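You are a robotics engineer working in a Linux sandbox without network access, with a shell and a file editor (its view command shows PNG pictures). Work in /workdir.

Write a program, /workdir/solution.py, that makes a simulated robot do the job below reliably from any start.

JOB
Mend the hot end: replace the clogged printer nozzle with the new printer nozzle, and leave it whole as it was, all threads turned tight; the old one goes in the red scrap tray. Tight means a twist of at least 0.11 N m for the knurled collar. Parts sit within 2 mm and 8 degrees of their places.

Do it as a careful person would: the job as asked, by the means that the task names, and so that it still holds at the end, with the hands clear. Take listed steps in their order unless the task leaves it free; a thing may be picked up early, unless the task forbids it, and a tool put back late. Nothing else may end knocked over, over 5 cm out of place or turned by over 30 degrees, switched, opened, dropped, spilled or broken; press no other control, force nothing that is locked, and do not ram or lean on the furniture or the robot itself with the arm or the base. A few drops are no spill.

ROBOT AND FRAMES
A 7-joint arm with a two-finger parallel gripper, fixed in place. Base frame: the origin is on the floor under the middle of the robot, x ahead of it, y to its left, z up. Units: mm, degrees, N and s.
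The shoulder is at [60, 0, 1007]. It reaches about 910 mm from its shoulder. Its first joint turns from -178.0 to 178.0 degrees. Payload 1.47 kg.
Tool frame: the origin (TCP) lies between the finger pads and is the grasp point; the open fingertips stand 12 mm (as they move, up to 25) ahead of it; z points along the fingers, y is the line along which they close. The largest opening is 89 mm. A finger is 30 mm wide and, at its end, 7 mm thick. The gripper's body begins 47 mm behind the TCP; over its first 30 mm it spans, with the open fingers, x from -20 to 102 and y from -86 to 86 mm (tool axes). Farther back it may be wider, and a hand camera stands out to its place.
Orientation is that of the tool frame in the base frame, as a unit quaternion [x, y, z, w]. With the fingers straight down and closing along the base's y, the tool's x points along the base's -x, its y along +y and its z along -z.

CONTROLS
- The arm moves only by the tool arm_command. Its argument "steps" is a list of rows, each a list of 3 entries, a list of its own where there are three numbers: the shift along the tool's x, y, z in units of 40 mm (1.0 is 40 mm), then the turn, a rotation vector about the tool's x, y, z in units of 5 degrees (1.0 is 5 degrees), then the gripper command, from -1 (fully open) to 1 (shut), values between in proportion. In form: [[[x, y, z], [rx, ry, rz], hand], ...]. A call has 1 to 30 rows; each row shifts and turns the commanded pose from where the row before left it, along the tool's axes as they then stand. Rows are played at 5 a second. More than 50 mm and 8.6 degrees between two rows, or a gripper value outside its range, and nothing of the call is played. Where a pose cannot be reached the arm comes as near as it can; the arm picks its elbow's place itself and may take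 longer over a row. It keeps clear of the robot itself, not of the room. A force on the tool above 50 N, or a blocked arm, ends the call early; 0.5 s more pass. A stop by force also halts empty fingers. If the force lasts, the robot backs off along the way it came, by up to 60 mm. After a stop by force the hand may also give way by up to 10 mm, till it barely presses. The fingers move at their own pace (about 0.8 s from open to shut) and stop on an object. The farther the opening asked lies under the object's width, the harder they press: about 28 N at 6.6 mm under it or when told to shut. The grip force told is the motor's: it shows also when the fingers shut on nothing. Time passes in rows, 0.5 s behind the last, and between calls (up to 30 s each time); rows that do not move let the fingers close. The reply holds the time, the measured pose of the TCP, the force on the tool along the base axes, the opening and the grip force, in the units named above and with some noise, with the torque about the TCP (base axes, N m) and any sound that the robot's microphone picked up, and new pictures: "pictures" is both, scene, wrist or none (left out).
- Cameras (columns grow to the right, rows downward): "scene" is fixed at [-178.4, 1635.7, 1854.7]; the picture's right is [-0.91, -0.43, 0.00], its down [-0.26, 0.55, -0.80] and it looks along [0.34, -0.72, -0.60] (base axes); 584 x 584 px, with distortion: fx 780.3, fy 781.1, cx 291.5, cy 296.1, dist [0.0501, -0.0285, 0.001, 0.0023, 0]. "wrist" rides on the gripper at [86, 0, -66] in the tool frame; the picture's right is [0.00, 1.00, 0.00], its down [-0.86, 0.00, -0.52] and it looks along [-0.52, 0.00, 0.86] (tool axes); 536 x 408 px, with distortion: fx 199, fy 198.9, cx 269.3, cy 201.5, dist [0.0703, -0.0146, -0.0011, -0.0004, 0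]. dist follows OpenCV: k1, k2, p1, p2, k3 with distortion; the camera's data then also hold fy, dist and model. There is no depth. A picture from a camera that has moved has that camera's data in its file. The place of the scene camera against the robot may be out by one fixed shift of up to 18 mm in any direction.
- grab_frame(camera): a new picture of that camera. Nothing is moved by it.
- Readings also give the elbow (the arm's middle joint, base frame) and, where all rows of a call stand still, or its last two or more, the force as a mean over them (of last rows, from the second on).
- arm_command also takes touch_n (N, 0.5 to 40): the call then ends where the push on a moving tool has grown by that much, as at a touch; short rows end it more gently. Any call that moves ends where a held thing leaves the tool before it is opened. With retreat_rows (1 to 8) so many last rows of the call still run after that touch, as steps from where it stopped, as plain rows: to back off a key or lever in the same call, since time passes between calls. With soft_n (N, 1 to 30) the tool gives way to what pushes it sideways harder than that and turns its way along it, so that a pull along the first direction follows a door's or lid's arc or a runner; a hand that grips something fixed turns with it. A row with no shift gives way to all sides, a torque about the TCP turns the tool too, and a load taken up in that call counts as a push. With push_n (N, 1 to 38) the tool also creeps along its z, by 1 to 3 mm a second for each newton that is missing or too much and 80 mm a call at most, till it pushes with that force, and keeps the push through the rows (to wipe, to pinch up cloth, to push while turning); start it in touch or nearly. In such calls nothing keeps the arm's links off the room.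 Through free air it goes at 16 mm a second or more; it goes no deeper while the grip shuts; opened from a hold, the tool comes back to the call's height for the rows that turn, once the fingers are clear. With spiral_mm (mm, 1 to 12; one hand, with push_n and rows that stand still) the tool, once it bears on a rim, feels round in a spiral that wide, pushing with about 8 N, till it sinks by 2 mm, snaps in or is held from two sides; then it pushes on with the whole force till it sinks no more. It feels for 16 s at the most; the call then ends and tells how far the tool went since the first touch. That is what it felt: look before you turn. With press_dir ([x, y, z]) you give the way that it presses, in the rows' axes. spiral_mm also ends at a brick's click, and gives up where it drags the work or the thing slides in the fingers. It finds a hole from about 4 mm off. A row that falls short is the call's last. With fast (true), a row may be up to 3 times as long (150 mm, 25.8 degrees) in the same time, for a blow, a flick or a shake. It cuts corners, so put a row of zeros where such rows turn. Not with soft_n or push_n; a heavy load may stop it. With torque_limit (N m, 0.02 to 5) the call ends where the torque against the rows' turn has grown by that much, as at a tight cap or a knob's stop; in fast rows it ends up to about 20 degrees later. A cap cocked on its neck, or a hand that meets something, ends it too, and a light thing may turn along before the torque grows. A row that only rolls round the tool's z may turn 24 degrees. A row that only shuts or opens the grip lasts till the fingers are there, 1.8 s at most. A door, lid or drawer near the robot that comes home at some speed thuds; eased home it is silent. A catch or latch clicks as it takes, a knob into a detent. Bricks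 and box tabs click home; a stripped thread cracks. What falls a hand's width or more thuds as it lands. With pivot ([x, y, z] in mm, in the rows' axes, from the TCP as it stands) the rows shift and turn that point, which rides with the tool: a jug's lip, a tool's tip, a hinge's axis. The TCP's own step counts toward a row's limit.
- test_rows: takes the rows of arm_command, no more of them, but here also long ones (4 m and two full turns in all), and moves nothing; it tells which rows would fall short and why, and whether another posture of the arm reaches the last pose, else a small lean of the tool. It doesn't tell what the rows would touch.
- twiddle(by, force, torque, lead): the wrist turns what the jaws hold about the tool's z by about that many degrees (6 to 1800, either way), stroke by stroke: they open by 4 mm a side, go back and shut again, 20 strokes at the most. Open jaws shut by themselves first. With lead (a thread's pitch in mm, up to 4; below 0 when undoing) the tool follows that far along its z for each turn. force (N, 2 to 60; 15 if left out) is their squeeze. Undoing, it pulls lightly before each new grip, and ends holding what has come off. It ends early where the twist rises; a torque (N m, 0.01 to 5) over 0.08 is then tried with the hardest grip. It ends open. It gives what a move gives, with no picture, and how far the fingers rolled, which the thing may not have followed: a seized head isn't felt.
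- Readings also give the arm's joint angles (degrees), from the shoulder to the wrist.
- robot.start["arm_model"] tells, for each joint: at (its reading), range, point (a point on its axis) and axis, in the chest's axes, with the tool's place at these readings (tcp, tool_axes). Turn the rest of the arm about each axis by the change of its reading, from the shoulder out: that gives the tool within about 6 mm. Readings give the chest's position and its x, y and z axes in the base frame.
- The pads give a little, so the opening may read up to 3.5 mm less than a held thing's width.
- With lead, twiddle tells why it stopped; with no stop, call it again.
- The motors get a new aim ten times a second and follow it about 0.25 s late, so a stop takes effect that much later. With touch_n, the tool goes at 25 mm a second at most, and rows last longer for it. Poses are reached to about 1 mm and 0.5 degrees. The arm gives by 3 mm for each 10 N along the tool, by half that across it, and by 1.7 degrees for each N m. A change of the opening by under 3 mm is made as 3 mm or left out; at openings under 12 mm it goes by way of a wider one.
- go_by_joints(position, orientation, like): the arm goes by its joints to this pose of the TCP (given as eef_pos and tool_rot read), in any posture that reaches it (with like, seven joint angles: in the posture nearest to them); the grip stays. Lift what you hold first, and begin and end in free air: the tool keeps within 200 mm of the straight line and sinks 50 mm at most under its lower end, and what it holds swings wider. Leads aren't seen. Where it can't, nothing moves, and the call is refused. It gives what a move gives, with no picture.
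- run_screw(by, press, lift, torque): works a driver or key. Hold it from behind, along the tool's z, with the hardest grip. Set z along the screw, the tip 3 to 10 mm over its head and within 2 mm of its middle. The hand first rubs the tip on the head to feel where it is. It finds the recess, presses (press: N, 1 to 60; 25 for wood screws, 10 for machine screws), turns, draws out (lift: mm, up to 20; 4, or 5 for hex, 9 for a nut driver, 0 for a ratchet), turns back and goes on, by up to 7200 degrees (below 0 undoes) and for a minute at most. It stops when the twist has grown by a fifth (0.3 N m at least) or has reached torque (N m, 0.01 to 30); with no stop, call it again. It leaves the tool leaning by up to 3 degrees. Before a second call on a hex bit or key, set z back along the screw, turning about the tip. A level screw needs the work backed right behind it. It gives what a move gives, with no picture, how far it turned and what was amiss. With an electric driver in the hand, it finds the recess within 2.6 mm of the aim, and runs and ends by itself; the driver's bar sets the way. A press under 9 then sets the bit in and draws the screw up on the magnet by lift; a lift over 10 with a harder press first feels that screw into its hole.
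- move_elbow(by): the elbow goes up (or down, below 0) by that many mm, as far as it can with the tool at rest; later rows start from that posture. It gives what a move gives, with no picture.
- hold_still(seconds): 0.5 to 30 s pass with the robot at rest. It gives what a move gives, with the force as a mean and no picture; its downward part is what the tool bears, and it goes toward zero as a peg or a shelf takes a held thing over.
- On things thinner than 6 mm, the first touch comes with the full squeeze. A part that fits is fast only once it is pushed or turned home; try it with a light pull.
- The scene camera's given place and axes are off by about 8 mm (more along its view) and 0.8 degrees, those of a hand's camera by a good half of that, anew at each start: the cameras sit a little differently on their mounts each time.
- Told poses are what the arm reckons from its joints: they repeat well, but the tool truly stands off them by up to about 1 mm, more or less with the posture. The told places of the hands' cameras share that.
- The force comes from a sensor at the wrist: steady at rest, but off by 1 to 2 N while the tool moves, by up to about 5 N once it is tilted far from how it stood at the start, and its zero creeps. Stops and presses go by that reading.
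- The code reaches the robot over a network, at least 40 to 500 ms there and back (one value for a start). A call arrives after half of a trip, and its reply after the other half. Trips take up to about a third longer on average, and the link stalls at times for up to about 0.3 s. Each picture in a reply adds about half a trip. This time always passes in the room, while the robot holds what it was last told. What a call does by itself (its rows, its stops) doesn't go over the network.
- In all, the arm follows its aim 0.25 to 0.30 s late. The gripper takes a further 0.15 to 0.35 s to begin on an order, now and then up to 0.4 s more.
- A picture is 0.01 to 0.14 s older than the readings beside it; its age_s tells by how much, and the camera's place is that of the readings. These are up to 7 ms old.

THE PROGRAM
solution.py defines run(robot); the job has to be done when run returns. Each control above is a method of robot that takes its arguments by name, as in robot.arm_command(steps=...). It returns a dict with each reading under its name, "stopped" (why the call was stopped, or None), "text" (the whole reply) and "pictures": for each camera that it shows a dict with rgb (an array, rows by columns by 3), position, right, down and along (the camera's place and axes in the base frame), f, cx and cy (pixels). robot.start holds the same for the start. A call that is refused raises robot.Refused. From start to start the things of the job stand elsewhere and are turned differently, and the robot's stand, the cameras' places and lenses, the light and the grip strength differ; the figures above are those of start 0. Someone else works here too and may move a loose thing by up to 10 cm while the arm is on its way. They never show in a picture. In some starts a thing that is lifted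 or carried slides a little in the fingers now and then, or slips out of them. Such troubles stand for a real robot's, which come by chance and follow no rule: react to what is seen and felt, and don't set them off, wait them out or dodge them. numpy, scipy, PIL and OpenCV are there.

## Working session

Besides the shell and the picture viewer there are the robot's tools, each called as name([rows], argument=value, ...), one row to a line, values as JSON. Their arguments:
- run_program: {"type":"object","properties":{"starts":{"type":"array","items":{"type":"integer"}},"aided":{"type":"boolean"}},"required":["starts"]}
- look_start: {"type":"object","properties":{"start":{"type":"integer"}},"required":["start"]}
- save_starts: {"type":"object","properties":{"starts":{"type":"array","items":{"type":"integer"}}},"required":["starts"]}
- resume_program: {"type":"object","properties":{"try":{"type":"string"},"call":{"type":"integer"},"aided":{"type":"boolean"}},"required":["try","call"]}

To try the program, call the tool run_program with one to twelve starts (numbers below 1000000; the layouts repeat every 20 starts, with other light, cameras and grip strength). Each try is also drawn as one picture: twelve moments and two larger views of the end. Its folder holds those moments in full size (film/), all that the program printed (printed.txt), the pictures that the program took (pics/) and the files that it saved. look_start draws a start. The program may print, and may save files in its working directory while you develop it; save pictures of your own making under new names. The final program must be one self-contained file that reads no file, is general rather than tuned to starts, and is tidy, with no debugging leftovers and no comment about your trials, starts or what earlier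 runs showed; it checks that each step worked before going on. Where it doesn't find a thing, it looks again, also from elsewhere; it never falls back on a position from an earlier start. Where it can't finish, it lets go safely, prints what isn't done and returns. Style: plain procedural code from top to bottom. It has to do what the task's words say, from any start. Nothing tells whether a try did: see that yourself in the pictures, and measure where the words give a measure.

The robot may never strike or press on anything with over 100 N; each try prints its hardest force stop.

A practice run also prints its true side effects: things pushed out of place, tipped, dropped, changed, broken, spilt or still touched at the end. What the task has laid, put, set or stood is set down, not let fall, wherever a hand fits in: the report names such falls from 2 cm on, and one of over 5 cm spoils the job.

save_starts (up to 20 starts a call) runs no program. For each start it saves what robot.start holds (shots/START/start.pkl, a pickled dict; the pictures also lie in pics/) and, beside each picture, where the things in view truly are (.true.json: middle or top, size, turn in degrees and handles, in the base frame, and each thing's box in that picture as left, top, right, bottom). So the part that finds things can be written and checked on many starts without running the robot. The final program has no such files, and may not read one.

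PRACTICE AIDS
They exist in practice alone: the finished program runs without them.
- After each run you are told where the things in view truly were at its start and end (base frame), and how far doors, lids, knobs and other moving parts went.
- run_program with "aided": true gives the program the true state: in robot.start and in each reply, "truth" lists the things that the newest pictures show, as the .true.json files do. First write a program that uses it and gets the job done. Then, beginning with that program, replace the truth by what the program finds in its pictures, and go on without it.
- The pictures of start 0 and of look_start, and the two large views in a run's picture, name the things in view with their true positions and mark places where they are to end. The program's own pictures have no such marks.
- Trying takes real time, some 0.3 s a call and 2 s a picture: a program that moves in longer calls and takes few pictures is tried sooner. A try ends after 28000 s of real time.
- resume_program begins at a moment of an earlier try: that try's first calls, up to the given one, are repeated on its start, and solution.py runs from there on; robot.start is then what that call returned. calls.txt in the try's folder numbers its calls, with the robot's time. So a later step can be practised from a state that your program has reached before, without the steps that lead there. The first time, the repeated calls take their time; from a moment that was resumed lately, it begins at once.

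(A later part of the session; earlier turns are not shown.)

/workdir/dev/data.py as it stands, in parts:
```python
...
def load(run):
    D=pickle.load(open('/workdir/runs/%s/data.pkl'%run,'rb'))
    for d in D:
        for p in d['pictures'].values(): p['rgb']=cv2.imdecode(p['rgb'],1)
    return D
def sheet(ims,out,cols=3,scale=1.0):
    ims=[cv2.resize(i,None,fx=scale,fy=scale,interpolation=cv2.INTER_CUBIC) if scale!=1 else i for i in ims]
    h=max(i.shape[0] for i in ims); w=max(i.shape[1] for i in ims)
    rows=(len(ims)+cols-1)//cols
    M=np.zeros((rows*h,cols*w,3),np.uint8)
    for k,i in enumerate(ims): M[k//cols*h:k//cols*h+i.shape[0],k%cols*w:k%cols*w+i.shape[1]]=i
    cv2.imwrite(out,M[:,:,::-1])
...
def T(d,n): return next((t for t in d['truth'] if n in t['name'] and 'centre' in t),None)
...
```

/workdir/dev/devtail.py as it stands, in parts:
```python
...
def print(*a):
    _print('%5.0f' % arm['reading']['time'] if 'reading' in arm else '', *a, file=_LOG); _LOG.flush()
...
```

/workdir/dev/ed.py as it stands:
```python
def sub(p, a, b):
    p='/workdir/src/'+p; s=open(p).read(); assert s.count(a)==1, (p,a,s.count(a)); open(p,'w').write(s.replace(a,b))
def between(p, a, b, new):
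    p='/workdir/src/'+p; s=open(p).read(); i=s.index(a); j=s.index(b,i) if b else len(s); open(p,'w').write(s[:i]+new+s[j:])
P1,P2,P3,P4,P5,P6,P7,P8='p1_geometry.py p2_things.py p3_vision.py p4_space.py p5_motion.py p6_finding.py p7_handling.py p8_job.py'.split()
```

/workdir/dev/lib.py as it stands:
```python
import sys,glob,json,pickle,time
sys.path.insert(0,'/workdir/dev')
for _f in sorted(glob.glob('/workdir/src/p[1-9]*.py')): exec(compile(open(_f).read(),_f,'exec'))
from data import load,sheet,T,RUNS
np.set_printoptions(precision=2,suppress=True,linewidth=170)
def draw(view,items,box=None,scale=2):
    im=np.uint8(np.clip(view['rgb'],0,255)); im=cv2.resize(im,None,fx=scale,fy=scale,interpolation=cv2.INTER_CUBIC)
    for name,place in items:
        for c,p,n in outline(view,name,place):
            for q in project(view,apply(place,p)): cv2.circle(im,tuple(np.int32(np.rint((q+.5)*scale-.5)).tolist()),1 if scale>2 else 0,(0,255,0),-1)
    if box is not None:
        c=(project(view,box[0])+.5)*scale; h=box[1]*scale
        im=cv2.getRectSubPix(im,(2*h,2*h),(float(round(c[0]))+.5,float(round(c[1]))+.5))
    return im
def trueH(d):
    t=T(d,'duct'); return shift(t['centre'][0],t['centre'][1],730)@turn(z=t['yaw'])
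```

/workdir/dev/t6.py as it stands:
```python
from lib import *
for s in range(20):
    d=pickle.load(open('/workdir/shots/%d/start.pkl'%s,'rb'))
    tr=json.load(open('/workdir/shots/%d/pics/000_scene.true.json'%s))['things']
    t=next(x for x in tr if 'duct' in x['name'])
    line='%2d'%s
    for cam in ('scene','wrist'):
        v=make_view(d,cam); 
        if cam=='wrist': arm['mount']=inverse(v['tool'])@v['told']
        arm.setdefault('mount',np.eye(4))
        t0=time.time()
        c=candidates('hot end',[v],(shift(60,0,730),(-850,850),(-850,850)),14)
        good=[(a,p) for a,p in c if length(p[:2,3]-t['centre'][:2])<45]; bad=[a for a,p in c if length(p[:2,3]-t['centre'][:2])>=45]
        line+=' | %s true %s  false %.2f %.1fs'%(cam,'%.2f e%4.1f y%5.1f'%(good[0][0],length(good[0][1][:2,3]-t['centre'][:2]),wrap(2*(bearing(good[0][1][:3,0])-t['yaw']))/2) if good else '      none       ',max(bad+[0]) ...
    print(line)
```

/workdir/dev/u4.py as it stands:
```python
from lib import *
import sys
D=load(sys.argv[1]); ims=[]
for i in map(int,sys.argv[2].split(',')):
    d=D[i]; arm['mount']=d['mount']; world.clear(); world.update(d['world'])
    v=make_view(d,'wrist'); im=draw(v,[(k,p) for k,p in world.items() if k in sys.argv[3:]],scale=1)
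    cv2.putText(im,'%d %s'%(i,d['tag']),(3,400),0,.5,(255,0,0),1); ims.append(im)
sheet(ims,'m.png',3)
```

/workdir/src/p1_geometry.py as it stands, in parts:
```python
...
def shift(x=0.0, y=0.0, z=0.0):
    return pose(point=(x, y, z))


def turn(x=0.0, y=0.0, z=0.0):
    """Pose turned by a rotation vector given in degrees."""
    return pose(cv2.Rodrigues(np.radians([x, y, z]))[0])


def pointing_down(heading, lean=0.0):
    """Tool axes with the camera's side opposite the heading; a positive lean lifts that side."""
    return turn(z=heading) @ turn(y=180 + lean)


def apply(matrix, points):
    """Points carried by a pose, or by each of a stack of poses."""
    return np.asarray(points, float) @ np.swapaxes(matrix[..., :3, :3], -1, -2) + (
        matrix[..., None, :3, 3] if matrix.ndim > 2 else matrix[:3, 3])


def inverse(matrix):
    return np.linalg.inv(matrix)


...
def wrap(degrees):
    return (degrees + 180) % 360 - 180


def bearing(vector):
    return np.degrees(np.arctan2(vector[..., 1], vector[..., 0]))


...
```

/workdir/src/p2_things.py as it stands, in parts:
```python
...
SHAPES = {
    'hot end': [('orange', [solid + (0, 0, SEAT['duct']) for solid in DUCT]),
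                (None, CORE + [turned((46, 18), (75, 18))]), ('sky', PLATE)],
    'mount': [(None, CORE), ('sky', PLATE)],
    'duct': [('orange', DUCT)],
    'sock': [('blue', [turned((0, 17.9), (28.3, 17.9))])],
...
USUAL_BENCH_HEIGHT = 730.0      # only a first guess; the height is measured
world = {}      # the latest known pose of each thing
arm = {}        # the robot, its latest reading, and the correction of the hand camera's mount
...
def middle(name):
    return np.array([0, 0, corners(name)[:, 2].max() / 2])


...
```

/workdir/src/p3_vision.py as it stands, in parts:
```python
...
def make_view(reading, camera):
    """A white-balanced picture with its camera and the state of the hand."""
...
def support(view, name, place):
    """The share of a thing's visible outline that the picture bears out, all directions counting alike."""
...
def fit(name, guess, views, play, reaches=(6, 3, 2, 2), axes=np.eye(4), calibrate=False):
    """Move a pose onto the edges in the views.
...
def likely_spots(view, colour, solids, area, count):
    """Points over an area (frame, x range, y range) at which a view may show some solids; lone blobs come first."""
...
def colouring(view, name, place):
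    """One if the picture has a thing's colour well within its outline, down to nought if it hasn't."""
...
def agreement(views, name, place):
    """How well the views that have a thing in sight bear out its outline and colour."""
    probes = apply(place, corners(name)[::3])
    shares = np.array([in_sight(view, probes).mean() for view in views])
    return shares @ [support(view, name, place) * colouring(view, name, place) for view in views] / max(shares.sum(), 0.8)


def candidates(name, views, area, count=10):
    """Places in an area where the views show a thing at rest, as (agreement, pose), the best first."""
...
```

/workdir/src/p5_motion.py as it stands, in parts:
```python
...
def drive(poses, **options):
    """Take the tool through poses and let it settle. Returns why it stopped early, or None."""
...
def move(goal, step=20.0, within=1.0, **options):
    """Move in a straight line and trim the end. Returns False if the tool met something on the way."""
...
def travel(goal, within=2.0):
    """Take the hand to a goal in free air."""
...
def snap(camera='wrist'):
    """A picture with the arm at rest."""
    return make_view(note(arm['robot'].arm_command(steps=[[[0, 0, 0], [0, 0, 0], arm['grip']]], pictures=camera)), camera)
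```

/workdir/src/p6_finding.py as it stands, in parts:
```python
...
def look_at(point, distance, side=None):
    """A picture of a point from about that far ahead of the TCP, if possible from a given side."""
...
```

```bash
cd /workdir/dev; cat data.py devtail.py; ls ../runs/036_start50; head -40 ../runs/036_start50/log.txt | cut -c1-200; python3 u4.py 036_start50 0,1,2,3,4,5 mount
```

```text
import pickle, cv2, numpy as np
def load(run):
    D=pickle.load(open('/workdir/runs/%s/data.pkl'%run,'rb'))
    for d in D:
        for p in d['pictures'].values(): p['rgb']=cv2.imdecode(p['rgb'],1)
    return D
def sheet(ims,out,cols=3,scale=1.0):
    ims=[cv2.resize(i,None,fx=scale,fy=scale,interpolation=cv2.INTER_CUBIC) if scale!=1 else i for i in ims]
    h=max(i.shape[0] for i in ims); w=max(i.shape[1] for i in ims)
    rows=(len(ims)+cols-1)//cols
    M=np.zeros((rows*h,cols*w,3),np.uint8)
    for k,i in enumerate(ims): M[k//cols*h:k//cols*h+i.shape[0],k%cols*w:k%cols*w+i.shape[1]]=i
    cv2.imwrite(out,M[:,:,::-1])
def proj0(p,P):
    X=(np.asarray(P,float)-p['position'])@np.array([p['right'],p['down'],p['along']]).T
    x,y=X[...,0]/X[...,2],X[...,1]/X[...,2]; k1,k2,p1,p2,k3=p['dist']; r2=x*x+y*y; g=1+r2*(k1+r2*(k2+r2*k3))
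    return np.stack([p['f']*(x*g+2*p1*x*y+p2*(r2+2*x*x))+p['cx'],p['fy']*(y*g+p1*(r2+2*y*y)+2*p2*x*y)+p['cy']],-1)
def T(d,n): return next((t for t in d['truth'] if n in t['name'] and 'centre' in t),None)
def crop(d,n,half=40,size=320,cam='wrist'):
    p=d['pictures'][cam]; t=T(d,n)
    if t is None: return np.zeros((size,size,3),np.uint8)
    u,v=proj0(p,t['centre']); s=size/2/half
    M=np.array([[s,0,size/2-s*u],[0,s,size/2-s*v]])
    im=cv2.warpAffine(p['rgb'],M,(size,size),flags=cv2.INTER_CUBIC)
    cv2.putText(im,'%s t%s'%(d['tag'],t['tilt']),(3,12),0,.45,(255,255,0),1)
    return im
RUNS=['009_start0','009_start4','010_start1','010_start2','010_start5','010_start7','010_start8','010_start9','010_start12','010_start14']


# ---- development wrapper
import pickle as _pk, traceback as _tb, sys as _sys, re as _re, base64 as _b64
np.set_printoptions(suppress=True, linewidth=200)
_run = run; _snap = snap; _DATA = []; _LOG = open('log.txt', 'w'); _print = print; _STATES = {}; _N = [0]
def print(*a):
    _print('%5.0f' % arm['reading']['time'] if 'reading' in arm else '', *a, file=_LOG); _LOG.flush()
def _state():
    return _pk.dumps(({k: p.copy() for k, p in world.items()}, {k: v for k, v in arm.items() if k not in ('robot', 'views', 'reading')}))
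def _restore(robot, blob):
    w, a = _pk.loads(_b64.b64decode(blob)); world.update(w); arm.update(a); arm.update(robot=robot, views=[]); note(robot.start)
class _Proxy:
    def __init__(s, r): s.r = r; s.start = r.start; s.Refused = r.Refused
    def __getattr__(s, n):
        def call(**k):
            _STATES[_N[0]] = _state()
            r = getattr(s.r, n)(**k); _N[0] += 1
            if n != 'test_rows':
                f = _sys._getframe(1); tags = []
                while f and len(tags) < 4: tags.append(f.f_code.co_name); f = f.f_back
                loc = apply(inverse(world['mount']), r['eef_pos']) if 'mount' in world else np.array(r['eef_pos'])
                extra = ' '.join(l for l in r['text'].split('\n') if not _re.match('time|eef_pos|tool_rot|ft_force|mean force|wrist_torque|finger_gap|grasp_force|joint|elbow|chest|pictures|truth', l))
                print('  call', _N[0], '<'.join(tags), len(k.get('steps', [])), {a: b for a, b in k.items() if a not in ('steps', 'pictures')} or '', np.round(loc, 1), 'F', r.get('mean force') or r['ft_force'], 'gap', r['finger_gap'], r['grasp_force'], extra[:300])
            return r
        return call
def snap(camera='wrist'):
    v = _snap(camera); r = dict(arm['reading']); r.pop('text', None)
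    r['pictures'] = {k: dict(p, rgb=cv2.imencode('.png', p['rgb'])[1]) for k, p in r['pictures'].items()}
    f = _sys._getframe(1)
    r.update(tag=f.f_code.co_name + '<' + f.f_back.f_code.co_name, world={k: p.copy() for k, p in world.items()}, mount=arm['mount'], held=arm['held'], heading=arm['heading'])
    _DATA.append(r); print('  pic', len(_DATA) - 1, r['tag'])
    return v
def run(robot):
    try: _run(_Proxy(robot))
    except Exception:
        print(_tb.format_exc()); _print(_tb.format_exc()[-300:])
    finally:
        _pk.dump(_DATA, open('data.pkl', 'wb')); _pk.dump(_STATES, open('states.pkl', 'wb'))
calls.txt
data.pkl
film
film.png
log.txt
pics
printed.txt
solution.py
states.pkl
    0   call 1 set_gap<find_hot_end<carry_out<run 1  [175.6 348.3 995.6] F [-0.05, -0.03, 0.01] gap 88.8 0.0 
    1   call 3 drive<drive<travel<find_hot_end 12  [ -0.2 -90.1 319.8] F [-0.03, 0.01, -0.25] gap 88.8 0.1 
   10   call 4 snap<snap<find_hot_end<carry_out 1  [ -0.2 -90.1 319.8] F [-0.11, 0.06, -0.4] gap 88.8 0.1 
   11   pic 0 find_hot_end<carry_out
   11 Trying to find the hot end: the hot end is not where it seemed to be.
   11   call 5 set_gap<free_hand<carry_out<run 1  [ -0.2 -90.1 319.8] F [-0.1, 0.08, -0.4] gap 88.8 0.0 
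   13   call 6 drive<drive<free_hand<carry_out 3  [ -0.2 -90.1 319.8] F [-0.09, 0.07, -0.42] gap 88.8 0.0 
   14   call 7 set_gap<find_hot_end<carry_out<run 1  [ -0.2 -90.1 319.8] F [-0.09, 0.09, -0.43] gap 88.8 0.1 
   15   call 9 drive<drive<travel<find_hot_end 7  [ -0.  -90.  320.5] F [-0.05, 0.2, -0.17] gap 88.8 0.0 
   23   call 10 snap<snap<find_hot_end<carry_out 1  [ -0.  -90.  320.5] F [-0.1, 0.25, -0.17] gap 88.8 0.2 
   23   pic 1 find_hot_end<carry_out
   23 Trying to find the hot end: the hot end is not where it seemed to be.
   23   call 11 set_gap<free_hand<carry_out<run 1  [ -0.1 -90.  320.5] F [-0.11, 0.25, -0.16] gap 88.8 0.0 
   25   call 12 drive<drive<free_hand<carry_out 3  [ -0.1 -90.  320.5] F [-0.12, 0.23, -0.16] gap 88.8 0.2 
   26   call 13 set_gap<find_hot_end<carry_out<run 1  [ -0.  -90.  320.5] F [-0.09, 0.22, -0.17] gap 88.8 0.0 
   27   call 15 drive<drive<travel<find_hot_end 7  [  0.1 -90.  319.6] F [-0.11, 0.12, -0.16] gap 88.8 0.2 
   35   call 16 snap<snap<find_hot_end<carry_out 1  [  0.1 -90.  319.6] F [-0.13, 0.14, -0.18] gap 88.8 0.0 
   36   pic 2 find_hot_end<carry_out
   36 Trying to find the hot end: the hot end is not where it seemed to be.
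   36   call 17 set_gap<free_hand<carry_out<run 1  [  0.1 -90.  319.6] F [-0.11, 0.12, -0.16] gap 88.8 0.0 
   38   call 18 drive<drive<free_hand<carry_out 3  [  0.1 -90.  319.6] F [-0.14, 0.13, -0.17] gap 88.8 0.1 
   39   call 19 set_gap<find_hot_end<carry_out<run 1  [  0.  -90.  319.6] F [-0.12, 0.15, -0.16] gap 88.8 0.0 
   40   call 21 drive<drive<travel<find_hot_end 7  [  0.  -90.  319.6] F [-0.16, 0.01, -0.32] gap 88.8 0.1 
   47   call 22 snap<snap<find_hot_end<carry_out 1  [  0.1 -90.  319.6] F [-0.16, 0.01, -0.29] gap 88.8 0.1 
   48   pic 3 find_hot_end<carry_out
   48   call 24 drive<drive<travel<find_hot_end 11  [  0.2 -29.5 200.3] F [-0.14, 0.23, -0.33] gap 88.8 0.1 
   52   call 25 snap<snap<find_hot_end<carry_out 1  [  0.2 -29.5 200.4] F [-0.3, -0.03, -0.12] gap 88.8 0.0 
   53   pic 4 find_hot_end<carry_out
   53   call 27 drive<drive<travel<find_hot_end 9  [  0.2 -15.5 135. ] F [-0.07, 0.19, -0.29] gap 88.8 0.0 
   56   call 28 snap<snap<find_hot_end<carry_out 1  [  0.2 -15.5 135. ] F [-0.2, 0.03, -0.13] gap 88.8 0.0 
   56   pic 5 find_hot_end<carry_out
   56   call 30 drive<drive<travel<find_hot_end 19  [  0.4 -14.7 134.6] F [-0.06, 0.03, -0.04] gap 88.8 0.1 
   61   call 31 snap<snap<find_hot_end<carry_out 1  [  0.4 -14.7 134.6] F [-0.06, 0.06, -0.06] gap 88.8 0.1 
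   62   pic 6 find_hot_end<carry_out
   62   call 33 drive<drive<travel<find_hot_end 19  [ -0.  -14.4 135.1] F [-0.13, 0.28, -0.03] gap 88.8 0.1 
   66   call 34 snap<snap<find_hot_end<carry_out 1  [ -0.  -14.4 135.1] F [-0.19, 0.31, 0.03] gap 88.8 0.0 
   67   pic 7 find_hot_end<carry_out
   67   call 36 drive<drive<travel<find_hot_end 29  [ -0.1  -0.8 135.6] F [-0.16, 0.07, -0.13] gap 88.8 0.1 
   74   call 37 snap<snap<find_hot_end<carry_out 1  [ -0.1  -0.8 135.6] F [-0.14, 0.13, -0.14] gap 88.8 0.1 
   75   pic 8 find_hot_end<carry_out
```

View /workdir/dev/m.png

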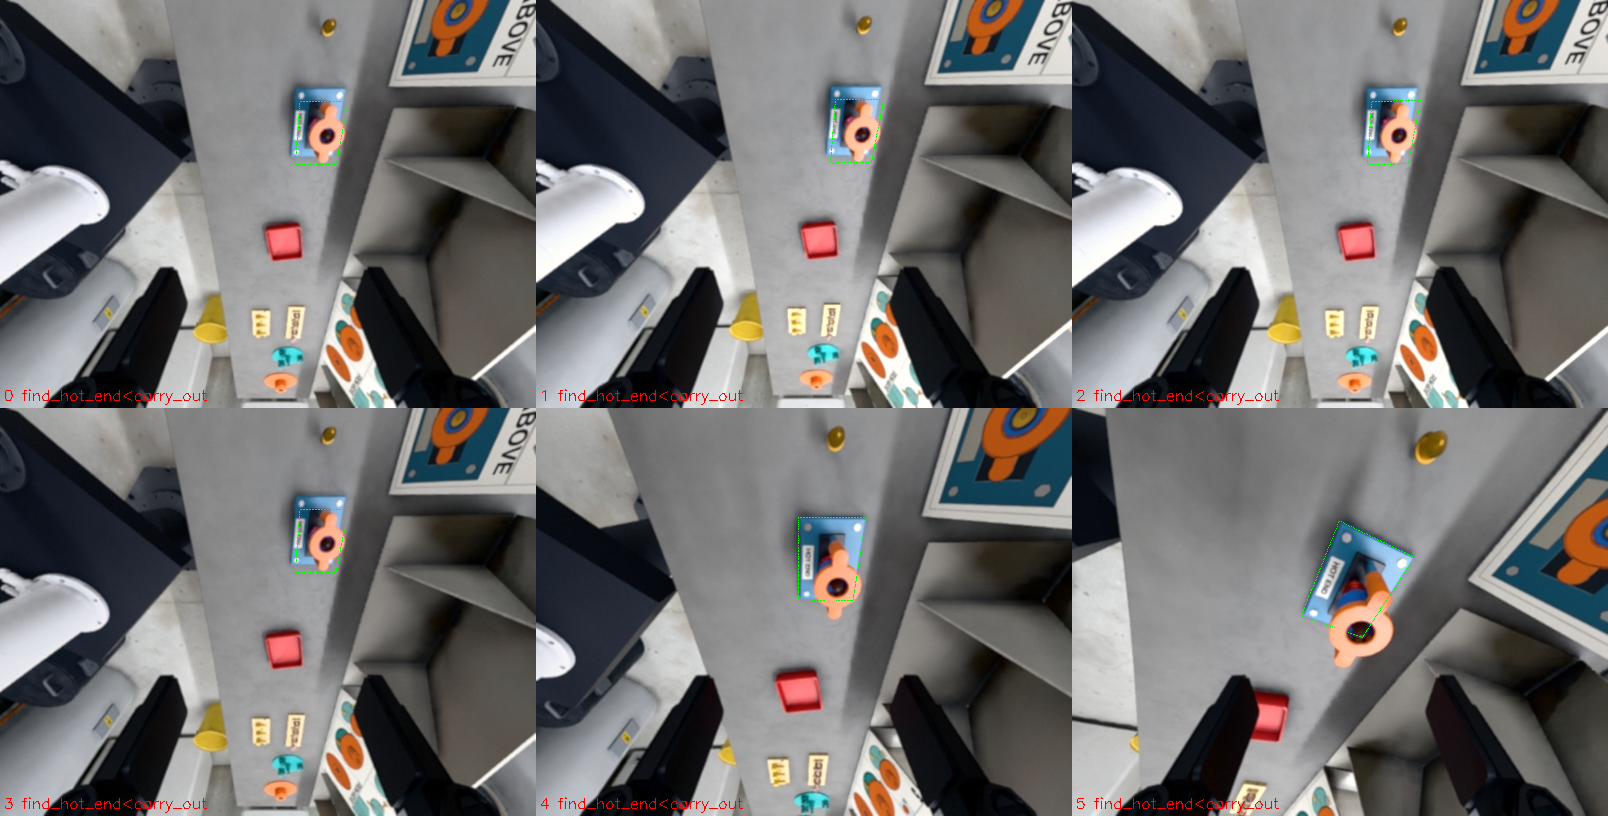

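```bash
cd /workdir/dev; cat > w1.py <<'E'
from lib import *
import os
for r in sorted(os.listdir('../runs')):
    if r[:3] in ('035','036','019','017','018'):
        try: D=load(r)
        except Exception as e: print(r,'none'); continue
        d=D[0]; 
        t=T(d,'duct') if d.get('truth') else None
        m=[x['world']['mount'] for x in D if 'mount' in x['world']]
        print(r, 'first', np.round(m[0][:3,3],1), 'last', np.round(m[-1][:3,3],1), t and t['centre'], d['chest position'])
E
python3 w1.py
```

```text
017_start0 first [434.  426.8 728.5] last [459.3 400.9 729.8] [460.0, 400.0, 798.0] [-0.1, 0.1, 1007.1]
017_start1 first [284.  549.1 728.6] last [290.2 572.6 730.2] [290.0, 573.0, 798.0] [-0.1, 0.1, 1007.1]
017_start2 first [ 29.9 671.6 728.6] last [ 29.9 671.6 728.6] [43.0, 679.0, 798.0] [0.0, 0.0, 1007.1]
017_start4 first [562.  337.5 728.7] last [560.  349.9 730.1] [560.0, 350.0, 798.0] [0.0, -0.0, 1006.9]
018_start11 first [459.  353.6 728.7] last [460.3 350.2 730.4] [460.0, 350.0, 798.0] [0.1, -0.1, 1006.9]
018_start13 first [286.4 574.  729.7] last [290.1 572.9 730.3] [290.0, 573.0, 798.0] [0.1, 0.0, 1006.8]
018_start2 first [ 29.9 671.6 728.6] last [ 43.1 678.9 730.5] [43.0, 679.0, 798.0] [0.0, 0.0, 1007.1]
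018_start5 first [570.1 376.  728.6] last [573.  360.2 730. ] [573.0, 361.0, 798.0] [-0.1, -0.0, 1007.2]
018_start9 first [175.8 558.1 728.6] last [149.5 572.5 730.5] [149.0, 573.0, 798.0] [0.2, 0.1, 1007.0]
019_start35 none
019_start36 none
019_start37 none
019_start38 none
035_start40 first [457.4 401.1 728.4] last [460.1 400.2 730.7] [460.0, 400.0, 798.0] [0.1, 0.0, 1007.0]
035_start41 first [287.7 573.7 729.4] last [289.7 572.5 730. ] [290.0, 573.0, 798.0] [-0.2, 0.2, 1007.0]
035_start42 first [ 32.1 704.1 728.8] last [ 42.3 679.  730.7] [43.0, 679.0, 798.0] [-0.0, 0.0, 1007.1]
035_start43 first [458.6 283.8 728.7] last [460.  299.9 730.6] [460.0, 300.0, 798.0] [0.0, 0.0, 1006.9]
035_start44 first [559.  342.8 728.7] last [560.1 350.4 730.4] [560.0, 350.0, 798.0] [-0.0, -0.1, 1007.0]
035_start45 first [569.  362.  728.8] last [573.  360.2 730.3] [573.0, 361.0, 798.0] [-0.0, 0.0, 1007.0]
036_start46 first [421.7 357.2 728.6] last [410.  349.8 729.7] [410.0, 350.0, 798.0] [0.0, -0.1, 1007.0]
036_start47 first [473.6 261.8 728.7] last [460.  299.2 730.4] [460.0, 300.0, 798.0] [-0.0, -0.1, 1007.0]
036_start48 first [459.1 395.9 728.7] last [461.3 399.5 730.3] [460.0, 400.0, 798.0] [-0.0, 0.1, 1006.9]
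036_start49 first [162.8 566.8 728.7] last [148.3 572.5 730.6] [149.0, 573.0, 798.0] [0.0, 0.1, 1007.0]
036_start50 first [313.7 420.6 728.8] last [290.4 431.  730.8] [290.0, 431.0, 798.0] [0.0, -0.0, 1007.0]
036_start51 first [447.7 346.1 728.6] last [459.6 349.  729.8] [460.0, 350.0, 798.0] [0.0, -0.0, 1007.1]
036_start52 first [155.2 554.5 727.7] last [150.3 559.1 729.5] [150.0, 560.0, 798.0] [0.0, -0.1, 1007.2]
```

```bash
cd /workdir/dev; cat > w2.py <<'E'
from lib import *
D=load('036_start50'); ims=[]
for i in range(4):
    d=D[i]; arm['mount']=d['mount']; world.clear(); world.update(d['world'])
    v=make_view(d,'wrist'); place=world['mount']
    area=(place,(-120,120),(-120,120))
    for layer in SHAPES['hot end'][::2]:
        print(layer[0],np.round(apply(inverse(place),likely_spots(v,*layer,area,3))))
    c=candidates('hot end',[v],area,3)
    for s,p in c[:3]: print(i,round(s,2),round(support(v,'hot end',p),2),round(colouring(v,'hot end',p),2),np.round(p[:3,3],1),round(bearing(p[:3,0])))
    ims.append(draw(v,[('hot end',c[0][1])],box=(c[0][1][:3,3],60),scale=3))
    print(v['rgb'][125,315:322])
sheet(ims,'m.png',4)
E
python3 w2.py
```

```text
orange [[ -14.   -3.   67.]
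 [-120.  119.   67.]]
sky [[-56. -21.   4.]
 [ 18. -33.   4.]]
0 0.5 0.5 1 [294.4 428.4 727.5] 133
0 0.49 0.49 1 [296.5 429.8 727.5] 138
0 0.27 0.27 1 [296.2 427.2 727.4] 123
[[235.17 146.65 112.19]
 [258.59 169.6  127.94]
 [259.61 177.58 135.81]
 [259.61 180.57 138.77]
 [259.61 182.56 141.72]
 [259.61 183.56 143.69]
 [258.59 182.56 143.69]]
orange [[ -12.   -3.   67.]
 [-120.  119.   67.]]
sky [[-54. -21.   4.]
 [ 16. -34.   4.]]
1 0.5 0.5 1 [294.8 428.2 727.5] 133
1 0.46 0.46 1 [297.1 429.6 727.5] 138
1 0.36 0.36 1 [296.9 423.1 727.4] 135
[[259.64 188.58 142.67]
 [259.64 194.57 148.57]
 [259.64 193.57 151.52]
 [259.64 194.57 152.51]
 [259.64 194.57 153.49]
 [259.64 194.57 154.47]
 [259.64 196.57 156.44]]
orange [[ -12.   -3.   67.]
 [-120.  119.   67.]]
sky [[-54. -21.   4.]
 [ 18. -34.   4.]]
2 0.49 0.49 1 [294.8 428.3 727.5] 133
2 0.47 0.47 1 [296.9 429.7 727.5] 139
2 0.28 0.28 1 [287.7 427.3 727.2] 124
[[258.58 172.62 129.9 ]
 [259.59 185.59 139.75]
 [259.59 191.58 146.63]
 [259.59 193.57 150.57]
 [259.59 194.57 152.54]
 [259.59 195.57 154.51]
 [259.59 196.57 156.48]]
orange [[ -11.   -3.   67.]
 [-120.  119.   67.]]
sky [[-56. -19.   4.]
 [ 18. -33.   4.]]
3 0.51 0.51 1 [296.9 429.5 727.5] 138
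3 0.51 0.51 1 [295.1 428.6 727.6] 134
3 0.38 0.38 1 [293.  426.6 727.4] 129
[[226.02 138.66 104.33]
 [251.47 160.61 122.04]
 [259.61 172.58 132.87]
 [259.61 174.57 134.84]
 [259.61 173.57 135.82]
 [258.59 173.57 136.81]
 [258.59 175.57 137.79]]
```

View /workdir/dev/m.png

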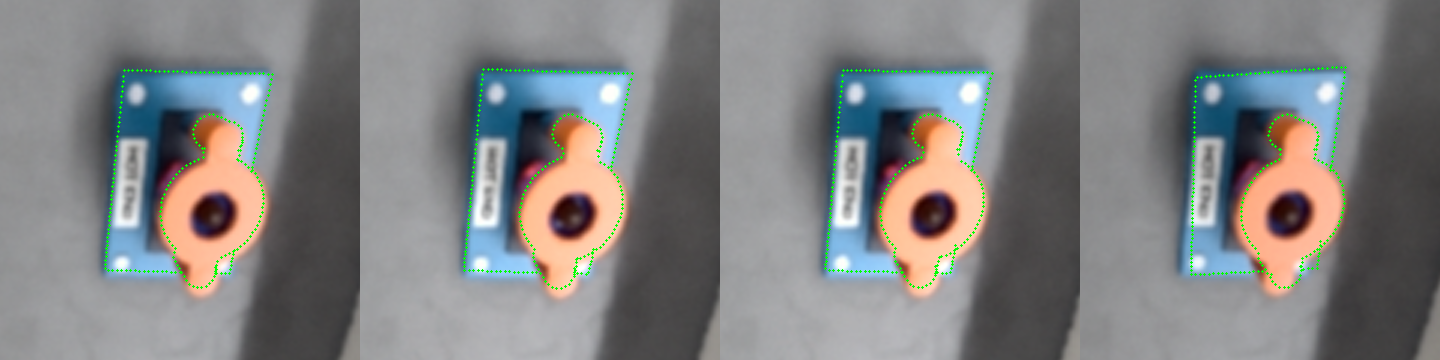

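```bash
cd /workdir/dev; sed -i 's/(-850,850)),14)/(-850,850)),10)/' t6.py; python3 t6.py
```

```text
 0 | scene true 0.97 e37.4 y -0.4  false 0.30 3.3s | wrist true 0.93 e 2.9 y  1.1  false 0.22 1.2s
 1 | scene true 0.83 e24.7 y -0.3  false 0.30 2.5s | wrist true 0.60 e14.8 y -3.7  false 0.35 1.3s
 2 | scene true 0.91 e15.1 y  0.8  false 0.22 1.8s | wrist true 0.05 e24.3 y  0.3  false 0.29 1.0s
 3 | scene true 0.89 e14.3 y  0.3  false 0.38 3.2s | wrist true 0.64 e 7.2 y  4.5  false 0.38 2.1s
 4 | scene true 0.95 e12.6 y -1.2  false 0.38 3.2s | wrist true 0.27 e15.0 y  0.3  false 0.25 2.0s
 5 | scene true 0.95 e15.3 y  0.2  false 0.31 3.1s | wrist true 0.93 e 5.6 y  0.0  false 0.33 1.5s
 6 | scene true 0.95 e27.5 y -0.3  false 0.30 3.9s | wrist true 0.94 e 5.0 y -0.0  false 0.30 1.6s
 7 | scene true 0.24 e24.4 y-90.0  false 0.35 4.0s | wrist true 0.77 e 4.4 y  0.1  false 0.34 2.7s
 8 | scene true 0.83 e18.1 y -0.8  false 0.33 3.9s | wrist true 0.93 e 6.8 y  0.5  false 0.37 3.2s
 9 | scene true 0.81 e30.7 y  0.5  false 0.41 2.8s | wrist true       none         false 0.28 1.8s
10 | scene true 0.83 e 3.3 y  0.0  false 0.33 3.0s | wrist true       none         false 0.28 0.9s
11 | scene true 0.64 e14.9 y -1.6  false 0.37 3.4s | wrist true 0.93 e 3.7 y  1.2  false 0.35 1.5s
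12 | scene true 0.76 e15.1 y  0.8  false 0.36 3.2s | wrist true 0.73 e 4.6 y -0.5  false 0.05 1.0s
13 | scene true 0.89 e19.4 y  0.0  false 0.39 1.9s | wrist true 0.93 e 3.7 y  0.2  false 0.29 2.0s
14 | scene true 0.80 e12.5 y  0.2  false 0.31 2.6s | wrist true 0.91 e 7.7 y -0.2  false 0.30 2.4s
15 | scene true 0.74 e 9.0 y  1.1  false 0.38 2.8s | wrist true 0.95 e 2.8 y -0.0  false 0.24 1.9s
16 | scene true 0.70 e 5.7 y -0.5  false 0.31 3.0s | wrist true 0.94 e 6.1 y -0.1  false 0.27 2.9s
17 | scene true 0.86 e38.2 y -0.2  false 0.37 2.7s | wrist true       none         false 0.00 0.1s
18 | scene true 0.89 e10.4 y -0.1  false 0.31 2.0s | wrist true 0.93 e 6.7 y  1.1  false 0.00 0.8s
19 | scene true 0.81 e18.2 y -0.2  false 0.38 3.3s | wrist true 0.89 e 1.9 y  0.0  false 0.23 3.1s
```

```bash
cd /workdir/dev; cat > e_.py <<'E'
from ed import *
between(P6,"def search_hot_end(start):","def look_at(", '''def best_hot_end(views, area, count):
    """The pose in an area at which one of some views shows the hot end, or None."""
    best, most = None, 0.55
    for view in views:
        for _, place in candidates('hot end', [view], area, count)[:3]:
            place = fit('hot end', place, [view], (20, 20, 10, 0, 0, 10), (4, 3, 2, 2))
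            score = agreement([view], 'hot end', place)
            if score > most:
                best, most = place, score
    return best if best is None or apply(inverse(best), arm['shoulder'])[1] < 0 else best @ turn(z=180)


def search_hot_end():
    """The hot end's rough pose, from where the hand is or else from a sweep round the robot."""
    area = (shift(*arm['shoulder'][:2], USUAL_BENCH_HEIGHT), (-850, 850), (-850, 850))
    first = bearing(arm['tool'][:3, 3] - arm['shoulder'])
    for swing in (None, 40, 0, -40, -80, -120, -60, 0, 60, 120):
        if swing is not None:
            side = np.clip(first + swing, -150, 150)
            goal = shift(*arm['shoulder'] + apply(turn(z=side), (400, 0, 90))) @ pointing_down(side + 90)
            roll = arm['reading']['joint angles'][6] + wrap(side - bearing(arm['tool'][:3, 3] - arm['shoulder']))
            drive(line(arm['tool'], goal, 25, roll - 90))
            move(goal, within=3)
        place = best_hot_end([snap('wrist'), snap('scene')], area, 10)
        if place is not None:
            return place
    raise RuntimeError('the hot end is not to be seen')


''')
between(P6,"    place = world['mount'] = search_hot_end(arm['robot'].start)","    middle_heading", '''    rough = world['mount'] = search_hot_end()
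    side = bearing(rough[:3, 3] - arm['shoulder'])
    arm['heading'] = min(bearing(rough[:3, 0]) + np.array([0, 180]), key=lambda h: abs(wrap(side - h - 180)))
    for back, height in ((90, 320), (60, 250), (120, 250)):
        travel(shift(*apply(rough, (0, -back, height))) @ pointing_down(arm['heading']), within=5)
        views = [snap()]
        place = best_hot_end(views, (rough, (-120, 120), (-120, 120)), 3)
        if place is not None:
            break
    else:
        raise RuntimeError('the hot end is not where it seemed to be')
    world['mount'] = place
''')
E
python3 e_.py; cat > w3.py <<'E'
from lib import *
import os
for s in range(20):
    d=pickle.load(open('/workdir/shots/%d/start.pkl'%s,'rb'))
    tr=json.load(open('/workdir/shots/%d/pics/000_scene.true.json'%s))['things']
    t=next(x for x in tr if 'duct' in x['name'])
    arm['shoulder']=np.array([60,0,1007.])
    v=make_view(d,'wrist'); arm['mount']=inverse(v['tool'])@v['told']
    line='%2d'%s
    for cam in ('scene','wrist'):
        v=make_view(d,cam)
        p=best_hot_end([v],(shift(60,0,730),(-850,850),(-850,850)),10)
        line+=' | %s '%cam+('none' if p is None else '%.2f %s'%(agreement([v],'hot end',p),np.round(p[:3,3]-[*t['centre'][:2],730])))
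    print(line)
for r in sorted(os.listdir('../runs')):
    if r[:3] in ('035','036','017','018'):
        D=load(r); d=D[0]; arm['mount']=d['mount']; v=make_view(d,'wrist')
        p=best_hot_end([v],(d['world']['mount'],(-120,120),(-120,120)),3); t=T(d,'duct')
        print(r,'none' if p is None else '%.2f %s'%(agreement([v],'hot end',p),np.round(p[:3,3]-[*t['centre'][:2],730])))
E
python3 w3.py
```

```text
 0 | scene 0.97 [-24.  22.  -6.] | wrist 0.96 [-3. -3.  2.]
 1 | scene 0.87 [-11. -27.  16.] | wrist 0.91 [ 3.  1. 10.]
 2 | scene 0.90 [-17.  -9.  12.] | wrist none
 3 | scene 0.92 [ -8. -10.  13.] | wrist 0.96 [-4.  1. 12.]
 4 | scene 0.95 [-3. -8.  9.] | wrist none
 5 | scene 0.94 [-4. 15.  3.] | wrist 0.93 [-3.  1. -3.]
 6 | scene 0.95 [-29.  -6.   2.] | wrist 0.94 [-4.  2. -3.]
 7 | scene none | wrist 0.79 [-5. -2.  0.]
 8 | scene 0.90 [  5. -12.  16.] | wrist 0.92 [ 0. -4. -5.]
 9 | scene 0.89 [ 18. -18.  19.] | wrist none
10 | scene 0.94 [-3. -6. 23.] | wrist none
11 | scene 0.95 [ 2. -3. 31.] | wrist 0.94 [-8.  4.  5.]
12 | scene 0.79 [-13.   6.  17.] | wrist 0.91 [-1. -2. 10.]
13 | scene 0.91 [-4. 17.  9.] | wrist 0.95 [-3. -1.  3.]
14 | scene 0.88 [-12.  -2.  18.] | wrist 0.94 [-10.   0.   4.]
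15 | scene 0.91 [ 5. 17. 26.] | wrist 0.95 [-2. -1. -2.]
16 | scene 0.95 [-11.   7.  30.] | wrist 0.94 [ 1. -5. -3.]
17 | scene 0.91 [-22. -22.  15.] | wrist none
18 | scene 0.96 [ 5. -0. 19.] | wrist 0.93 [ 2.  5. -3.]
19 | scene 0.92 [ 9. -1. 20.] | wrist 0.97 [-1.  3. -7.]
017_start0 0.94 [-6.  4.  2.]
017_start1 0.90 [ 3. -2.  8.]
017_start2 0.91 [-2. -5.  1.]
017_start4 0.94 [-4. -5. -9.]
018_start11 0.95 [0. 7. 5.]
018_start13 0.95 [-4.  1.  6.]
018_start2 0.91 [-1. -4.  1.]
018_start5 0.88 [-1.  0. -1.]
018_start9 0.92 [-4. -3.  3.]
035_start40 0.95 [0. 3. 0.]
035_start41 0.93 [-8. -0.  8.]
035_start42 0.93 [-6.  6.  8.]
035_start43 0.93 [ 2.  9. 15.]
035_start44 0.94 [-9.  5.  4.]
035_start45 0.94 [ 6. -7.  6.]
036_start46 0.93 [-0. -0. -3.]
036_start47 0.92 [ 2.  5. 13.]
036_start48 0.95 [-3.  2.  2.]
036_start49 0.94 [-2. -7.  9.]
036_start50 0.92 [ 0. -5. 16.]
036_start51 0.91 [-0.  4. 10.]
036_start52 0.94 [ -7.  -0. -11.]
```

```bash
cd /workdir/dev; grep -v -e call -e TEST ../runs/036_start49/log.txt | sed -n 14,50p | cut -c1-170; python3 u4.py 036_start49 18,19,26,27 sock
```

```text
   81   pic 10 see_in_hand<hover
   81 in hand duct 0.97 1.1 [-0.6 -0.2  0.1] [ 0.  -0.8 -0.1]
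   85 set down duct 0.2
   88   pic 11 take_off<carry_out
   88 refit duct 0.99 [ 0.5  0.1 -0.1]
   88 take sock 0.05 tilt 0 lean 0.0 [-0.  -0.  36.3] 58
  106 DROP sock [ -20. -120.  105.]
  106 Trying to take off the sock: the sock slipped out of the fingers.
  114   pic 12 seen_on_axis<locate
  114 on axis sock [0.25 0.26 0.26 0.1  0.04 0.05 0.03 0.07 0.04 0.09] [-0.1  0.   5.9]
  118   pic 13 look_at<lookouts
  122   pic 14 look_at<inspect
  128   pic 15 look_at<inspect
  128 inspect sock [-20. -85.  18.] [(0.91, 90, 1), (0.91, 90, 2), (0.91, 90, 3), (0.91, 90, 4)]
  128 LOCATED sock (array([-20., -85.,  18.]), 90) true [(array([-20., -85.,  17.]), 90)]
  135   pic 16 look_at<take_stock
  135 refit duct 0.98 [ 0.2  0.6 -0. ]
  139   pic 17 look_at<take_stock
  139 refit new nozzle 0.97 [-0.3  0.2  0. ]
  139 take sock 5.51 tilt 90 lean 29.0 [ 0.  19.5 29.7] 58
  150   pic 18 reach_round<take
  150 refit sock 0.94 [-0.2  0.  -0.1]
  156   pic 19 reach_round<take
  156 refit sock 0.22 [ 0.4  0.1 -0. ]
  156 Trying to take off the sock: the sock is not where it was.
  167   pic 20 seen_on_axis<locate
  167 on axis sock [0.24 0.25 0.25 0.1  0.05 0.06 0.04 0.07 0.03 0.09] [-0.   0.   4.7]
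  171   pic 21 look_at<lookouts
  175   pic 22 look_at<inspect
  181   pic 23 look_at<inspect
  181 inspect sock [-20. -86.  18.] [(0.89, 90, 1), (0.89, 90, 2), (0.89, 90, 3), (0.89, 90, 4)]
  181 LOCATED sock (array([-20., -85.,  18.]), 90) true [(array([-20., -85.,  17.]), 90)]
  187   pic 24 look_at<take_stock
  187 refit duct 0.98 [-0.1  0.  -0. ]
  191   pic 25 look_at<take_stock
  191 refit new nozzle 0.97 [-0.1  0.1  0. ]
  191 take sock 5.59 tilt 90 lean 29.0 [ 0.  19.5 29.7] 58
```

View /workdir/dev/m.png

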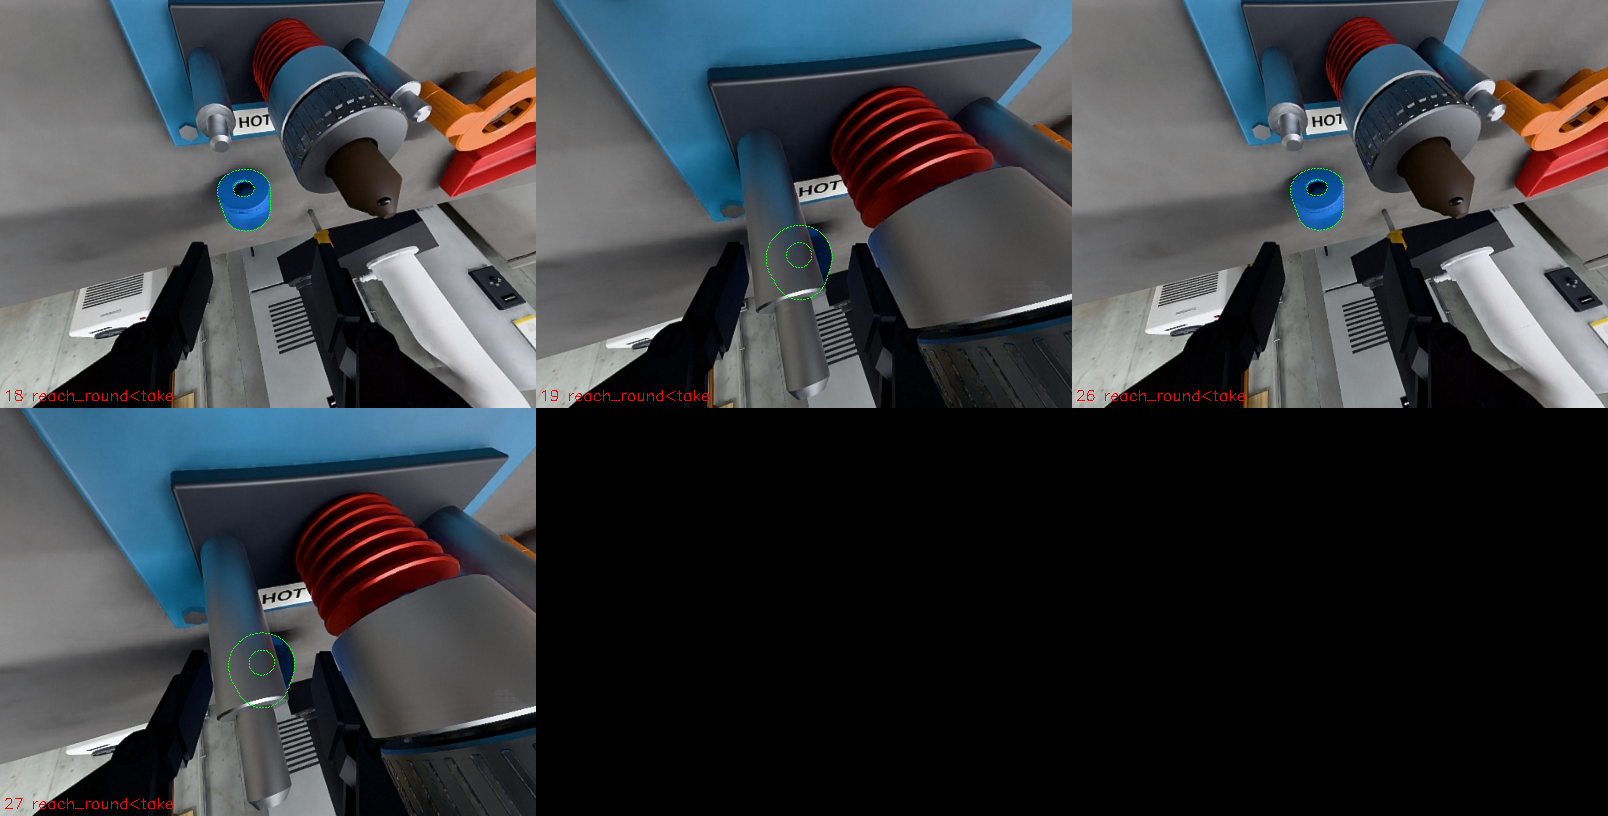

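```bash
cd /workdir/dev; grep -v -e call -e TEST ../runs/036_start52/log.txt | grep -n -i -B3 -A3 -e "inspect collar" -e "LOCATED collar"| cut -c1-170 | head -70
```

```text
115-  536   pic 54 look_at<lookouts
116-  542   pic 55 look_at<inspect
117-  546   pic 56 look_at<inspect
118:  546 inspect collar [ -26. -106.    6.] [(0.65, 0, 1), (0.65, 0, 0), (0.65, 0, 2), (0.61, 4, 8)]
119-  552   pic 57 look_at<inspect
120-  563   pic 58 look_at<inspect
121:  563 inspect collar [-70.  17.  14.] [(0.2, 137, 30), (0.16, 41, 34), (0.08, 90, 0), (0.03, 89, 13)]
122-  578   pic 59 look_at<inspect
123-  584   pic 60 look_at<inspect
124:  584 inspect collar [ 0.  0. 80.] [(0.6, 88, 21), (0.56, 169, 27), (0.48, 172, 18), (0.47, 90, 7)]
125-  593   pic 61 look_at<lookouts
126-  602   pic 62 look_at<inspect
127-  614   pic 63 look_at<inspect
128:  614 inspect collar [-423.  -54.   14.] [(0.31, 90, 1), (0.3, 90, 2), (0.29, 89, 8), (0.28, 90, 3)]
129-  627   pic 64 look_at<lookouts
130-  634   pic 65 look_at<inspect
131-  640   pic 66 look_at<inspect
132:  640 inspect collar [-163. -226.   14.] [(0.32, 90, 1), (0.32, 90, 2), (0.32, 90, 3), (0.32, 90, 4)]
133-  650   pic 67 look_at<lookouts
134-  657   pic 68 look_at<lookouts
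135-  665   pic 69 look_at<lookouts
136-  686   pic 70 look_at<lookouts
137-  696   pic 71 look_at<inspect
138-  708   pic 72 look_at<inspect
139:  708 inspect collar [-284. -218.   14.] [(0.37, 90, 10), (0.37, 90, 11), (0.3, 90, 8), (0.3, 90, 9)]
140-  721   pic 73 look_at<lookouts
141-  727   pic 74 look_at<inspect
142-  732   pic 75 look_at<inspect
143:  732 inspect collar [ 263. -132.   14.] [(0.31, 90, 0), (0.24, 90, 7), (0.23, 90, 1), (0.23, 90, 2)]
144-  740   pic 76 look_at<inspect
145-  747   pic 77 look_at<inspect
146:  747 inspect collar [ 326. -114.   14.] [(0.37, 140, 32), (0.28, 90, 7), (0.28, 90, 8), (0.27, 90, 9)]
147:  747 LOCATED collar (array([ -27., -106.,    6.]), 0) true [(array([ -28., -105.,    6.]), 0)]
148-  755   pic 78 look_at<take_stock
149-  755 refit duct 0.99 [ 0.2  0.  -0.1]
150-  759   pic 79 look_at<take_stock
```

```bash
cd /workdir/dev; cat > w4.py <<'E'
from lib import *
D=load('036_start52'); ims=[]
for i in (55,56,59,60):
    d=D[i]; arm['mount']=d['mount']; world.clear(); world.update(d['world'])
    v=make_view(d,'wrist'); p=D[78]['world']['collar'] if i<58 else world['collar']
    print(i,support(v,'collar',p),colouring(v,'collar',p))
    c=apply(p,middle('collar'))
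    ims+= [draw(v,[],box=(c,40),scale=5),draw(v,[('collar',p)],box=(c,40),scale=5)]
sheet(ims,'m.png',4)
E
python3 w4.py
```

```text
55 0.6586644243812692 1
56 0.6389347690859642 1
59 0.23077723815010817 1
60 0.06936300483933863 1
```

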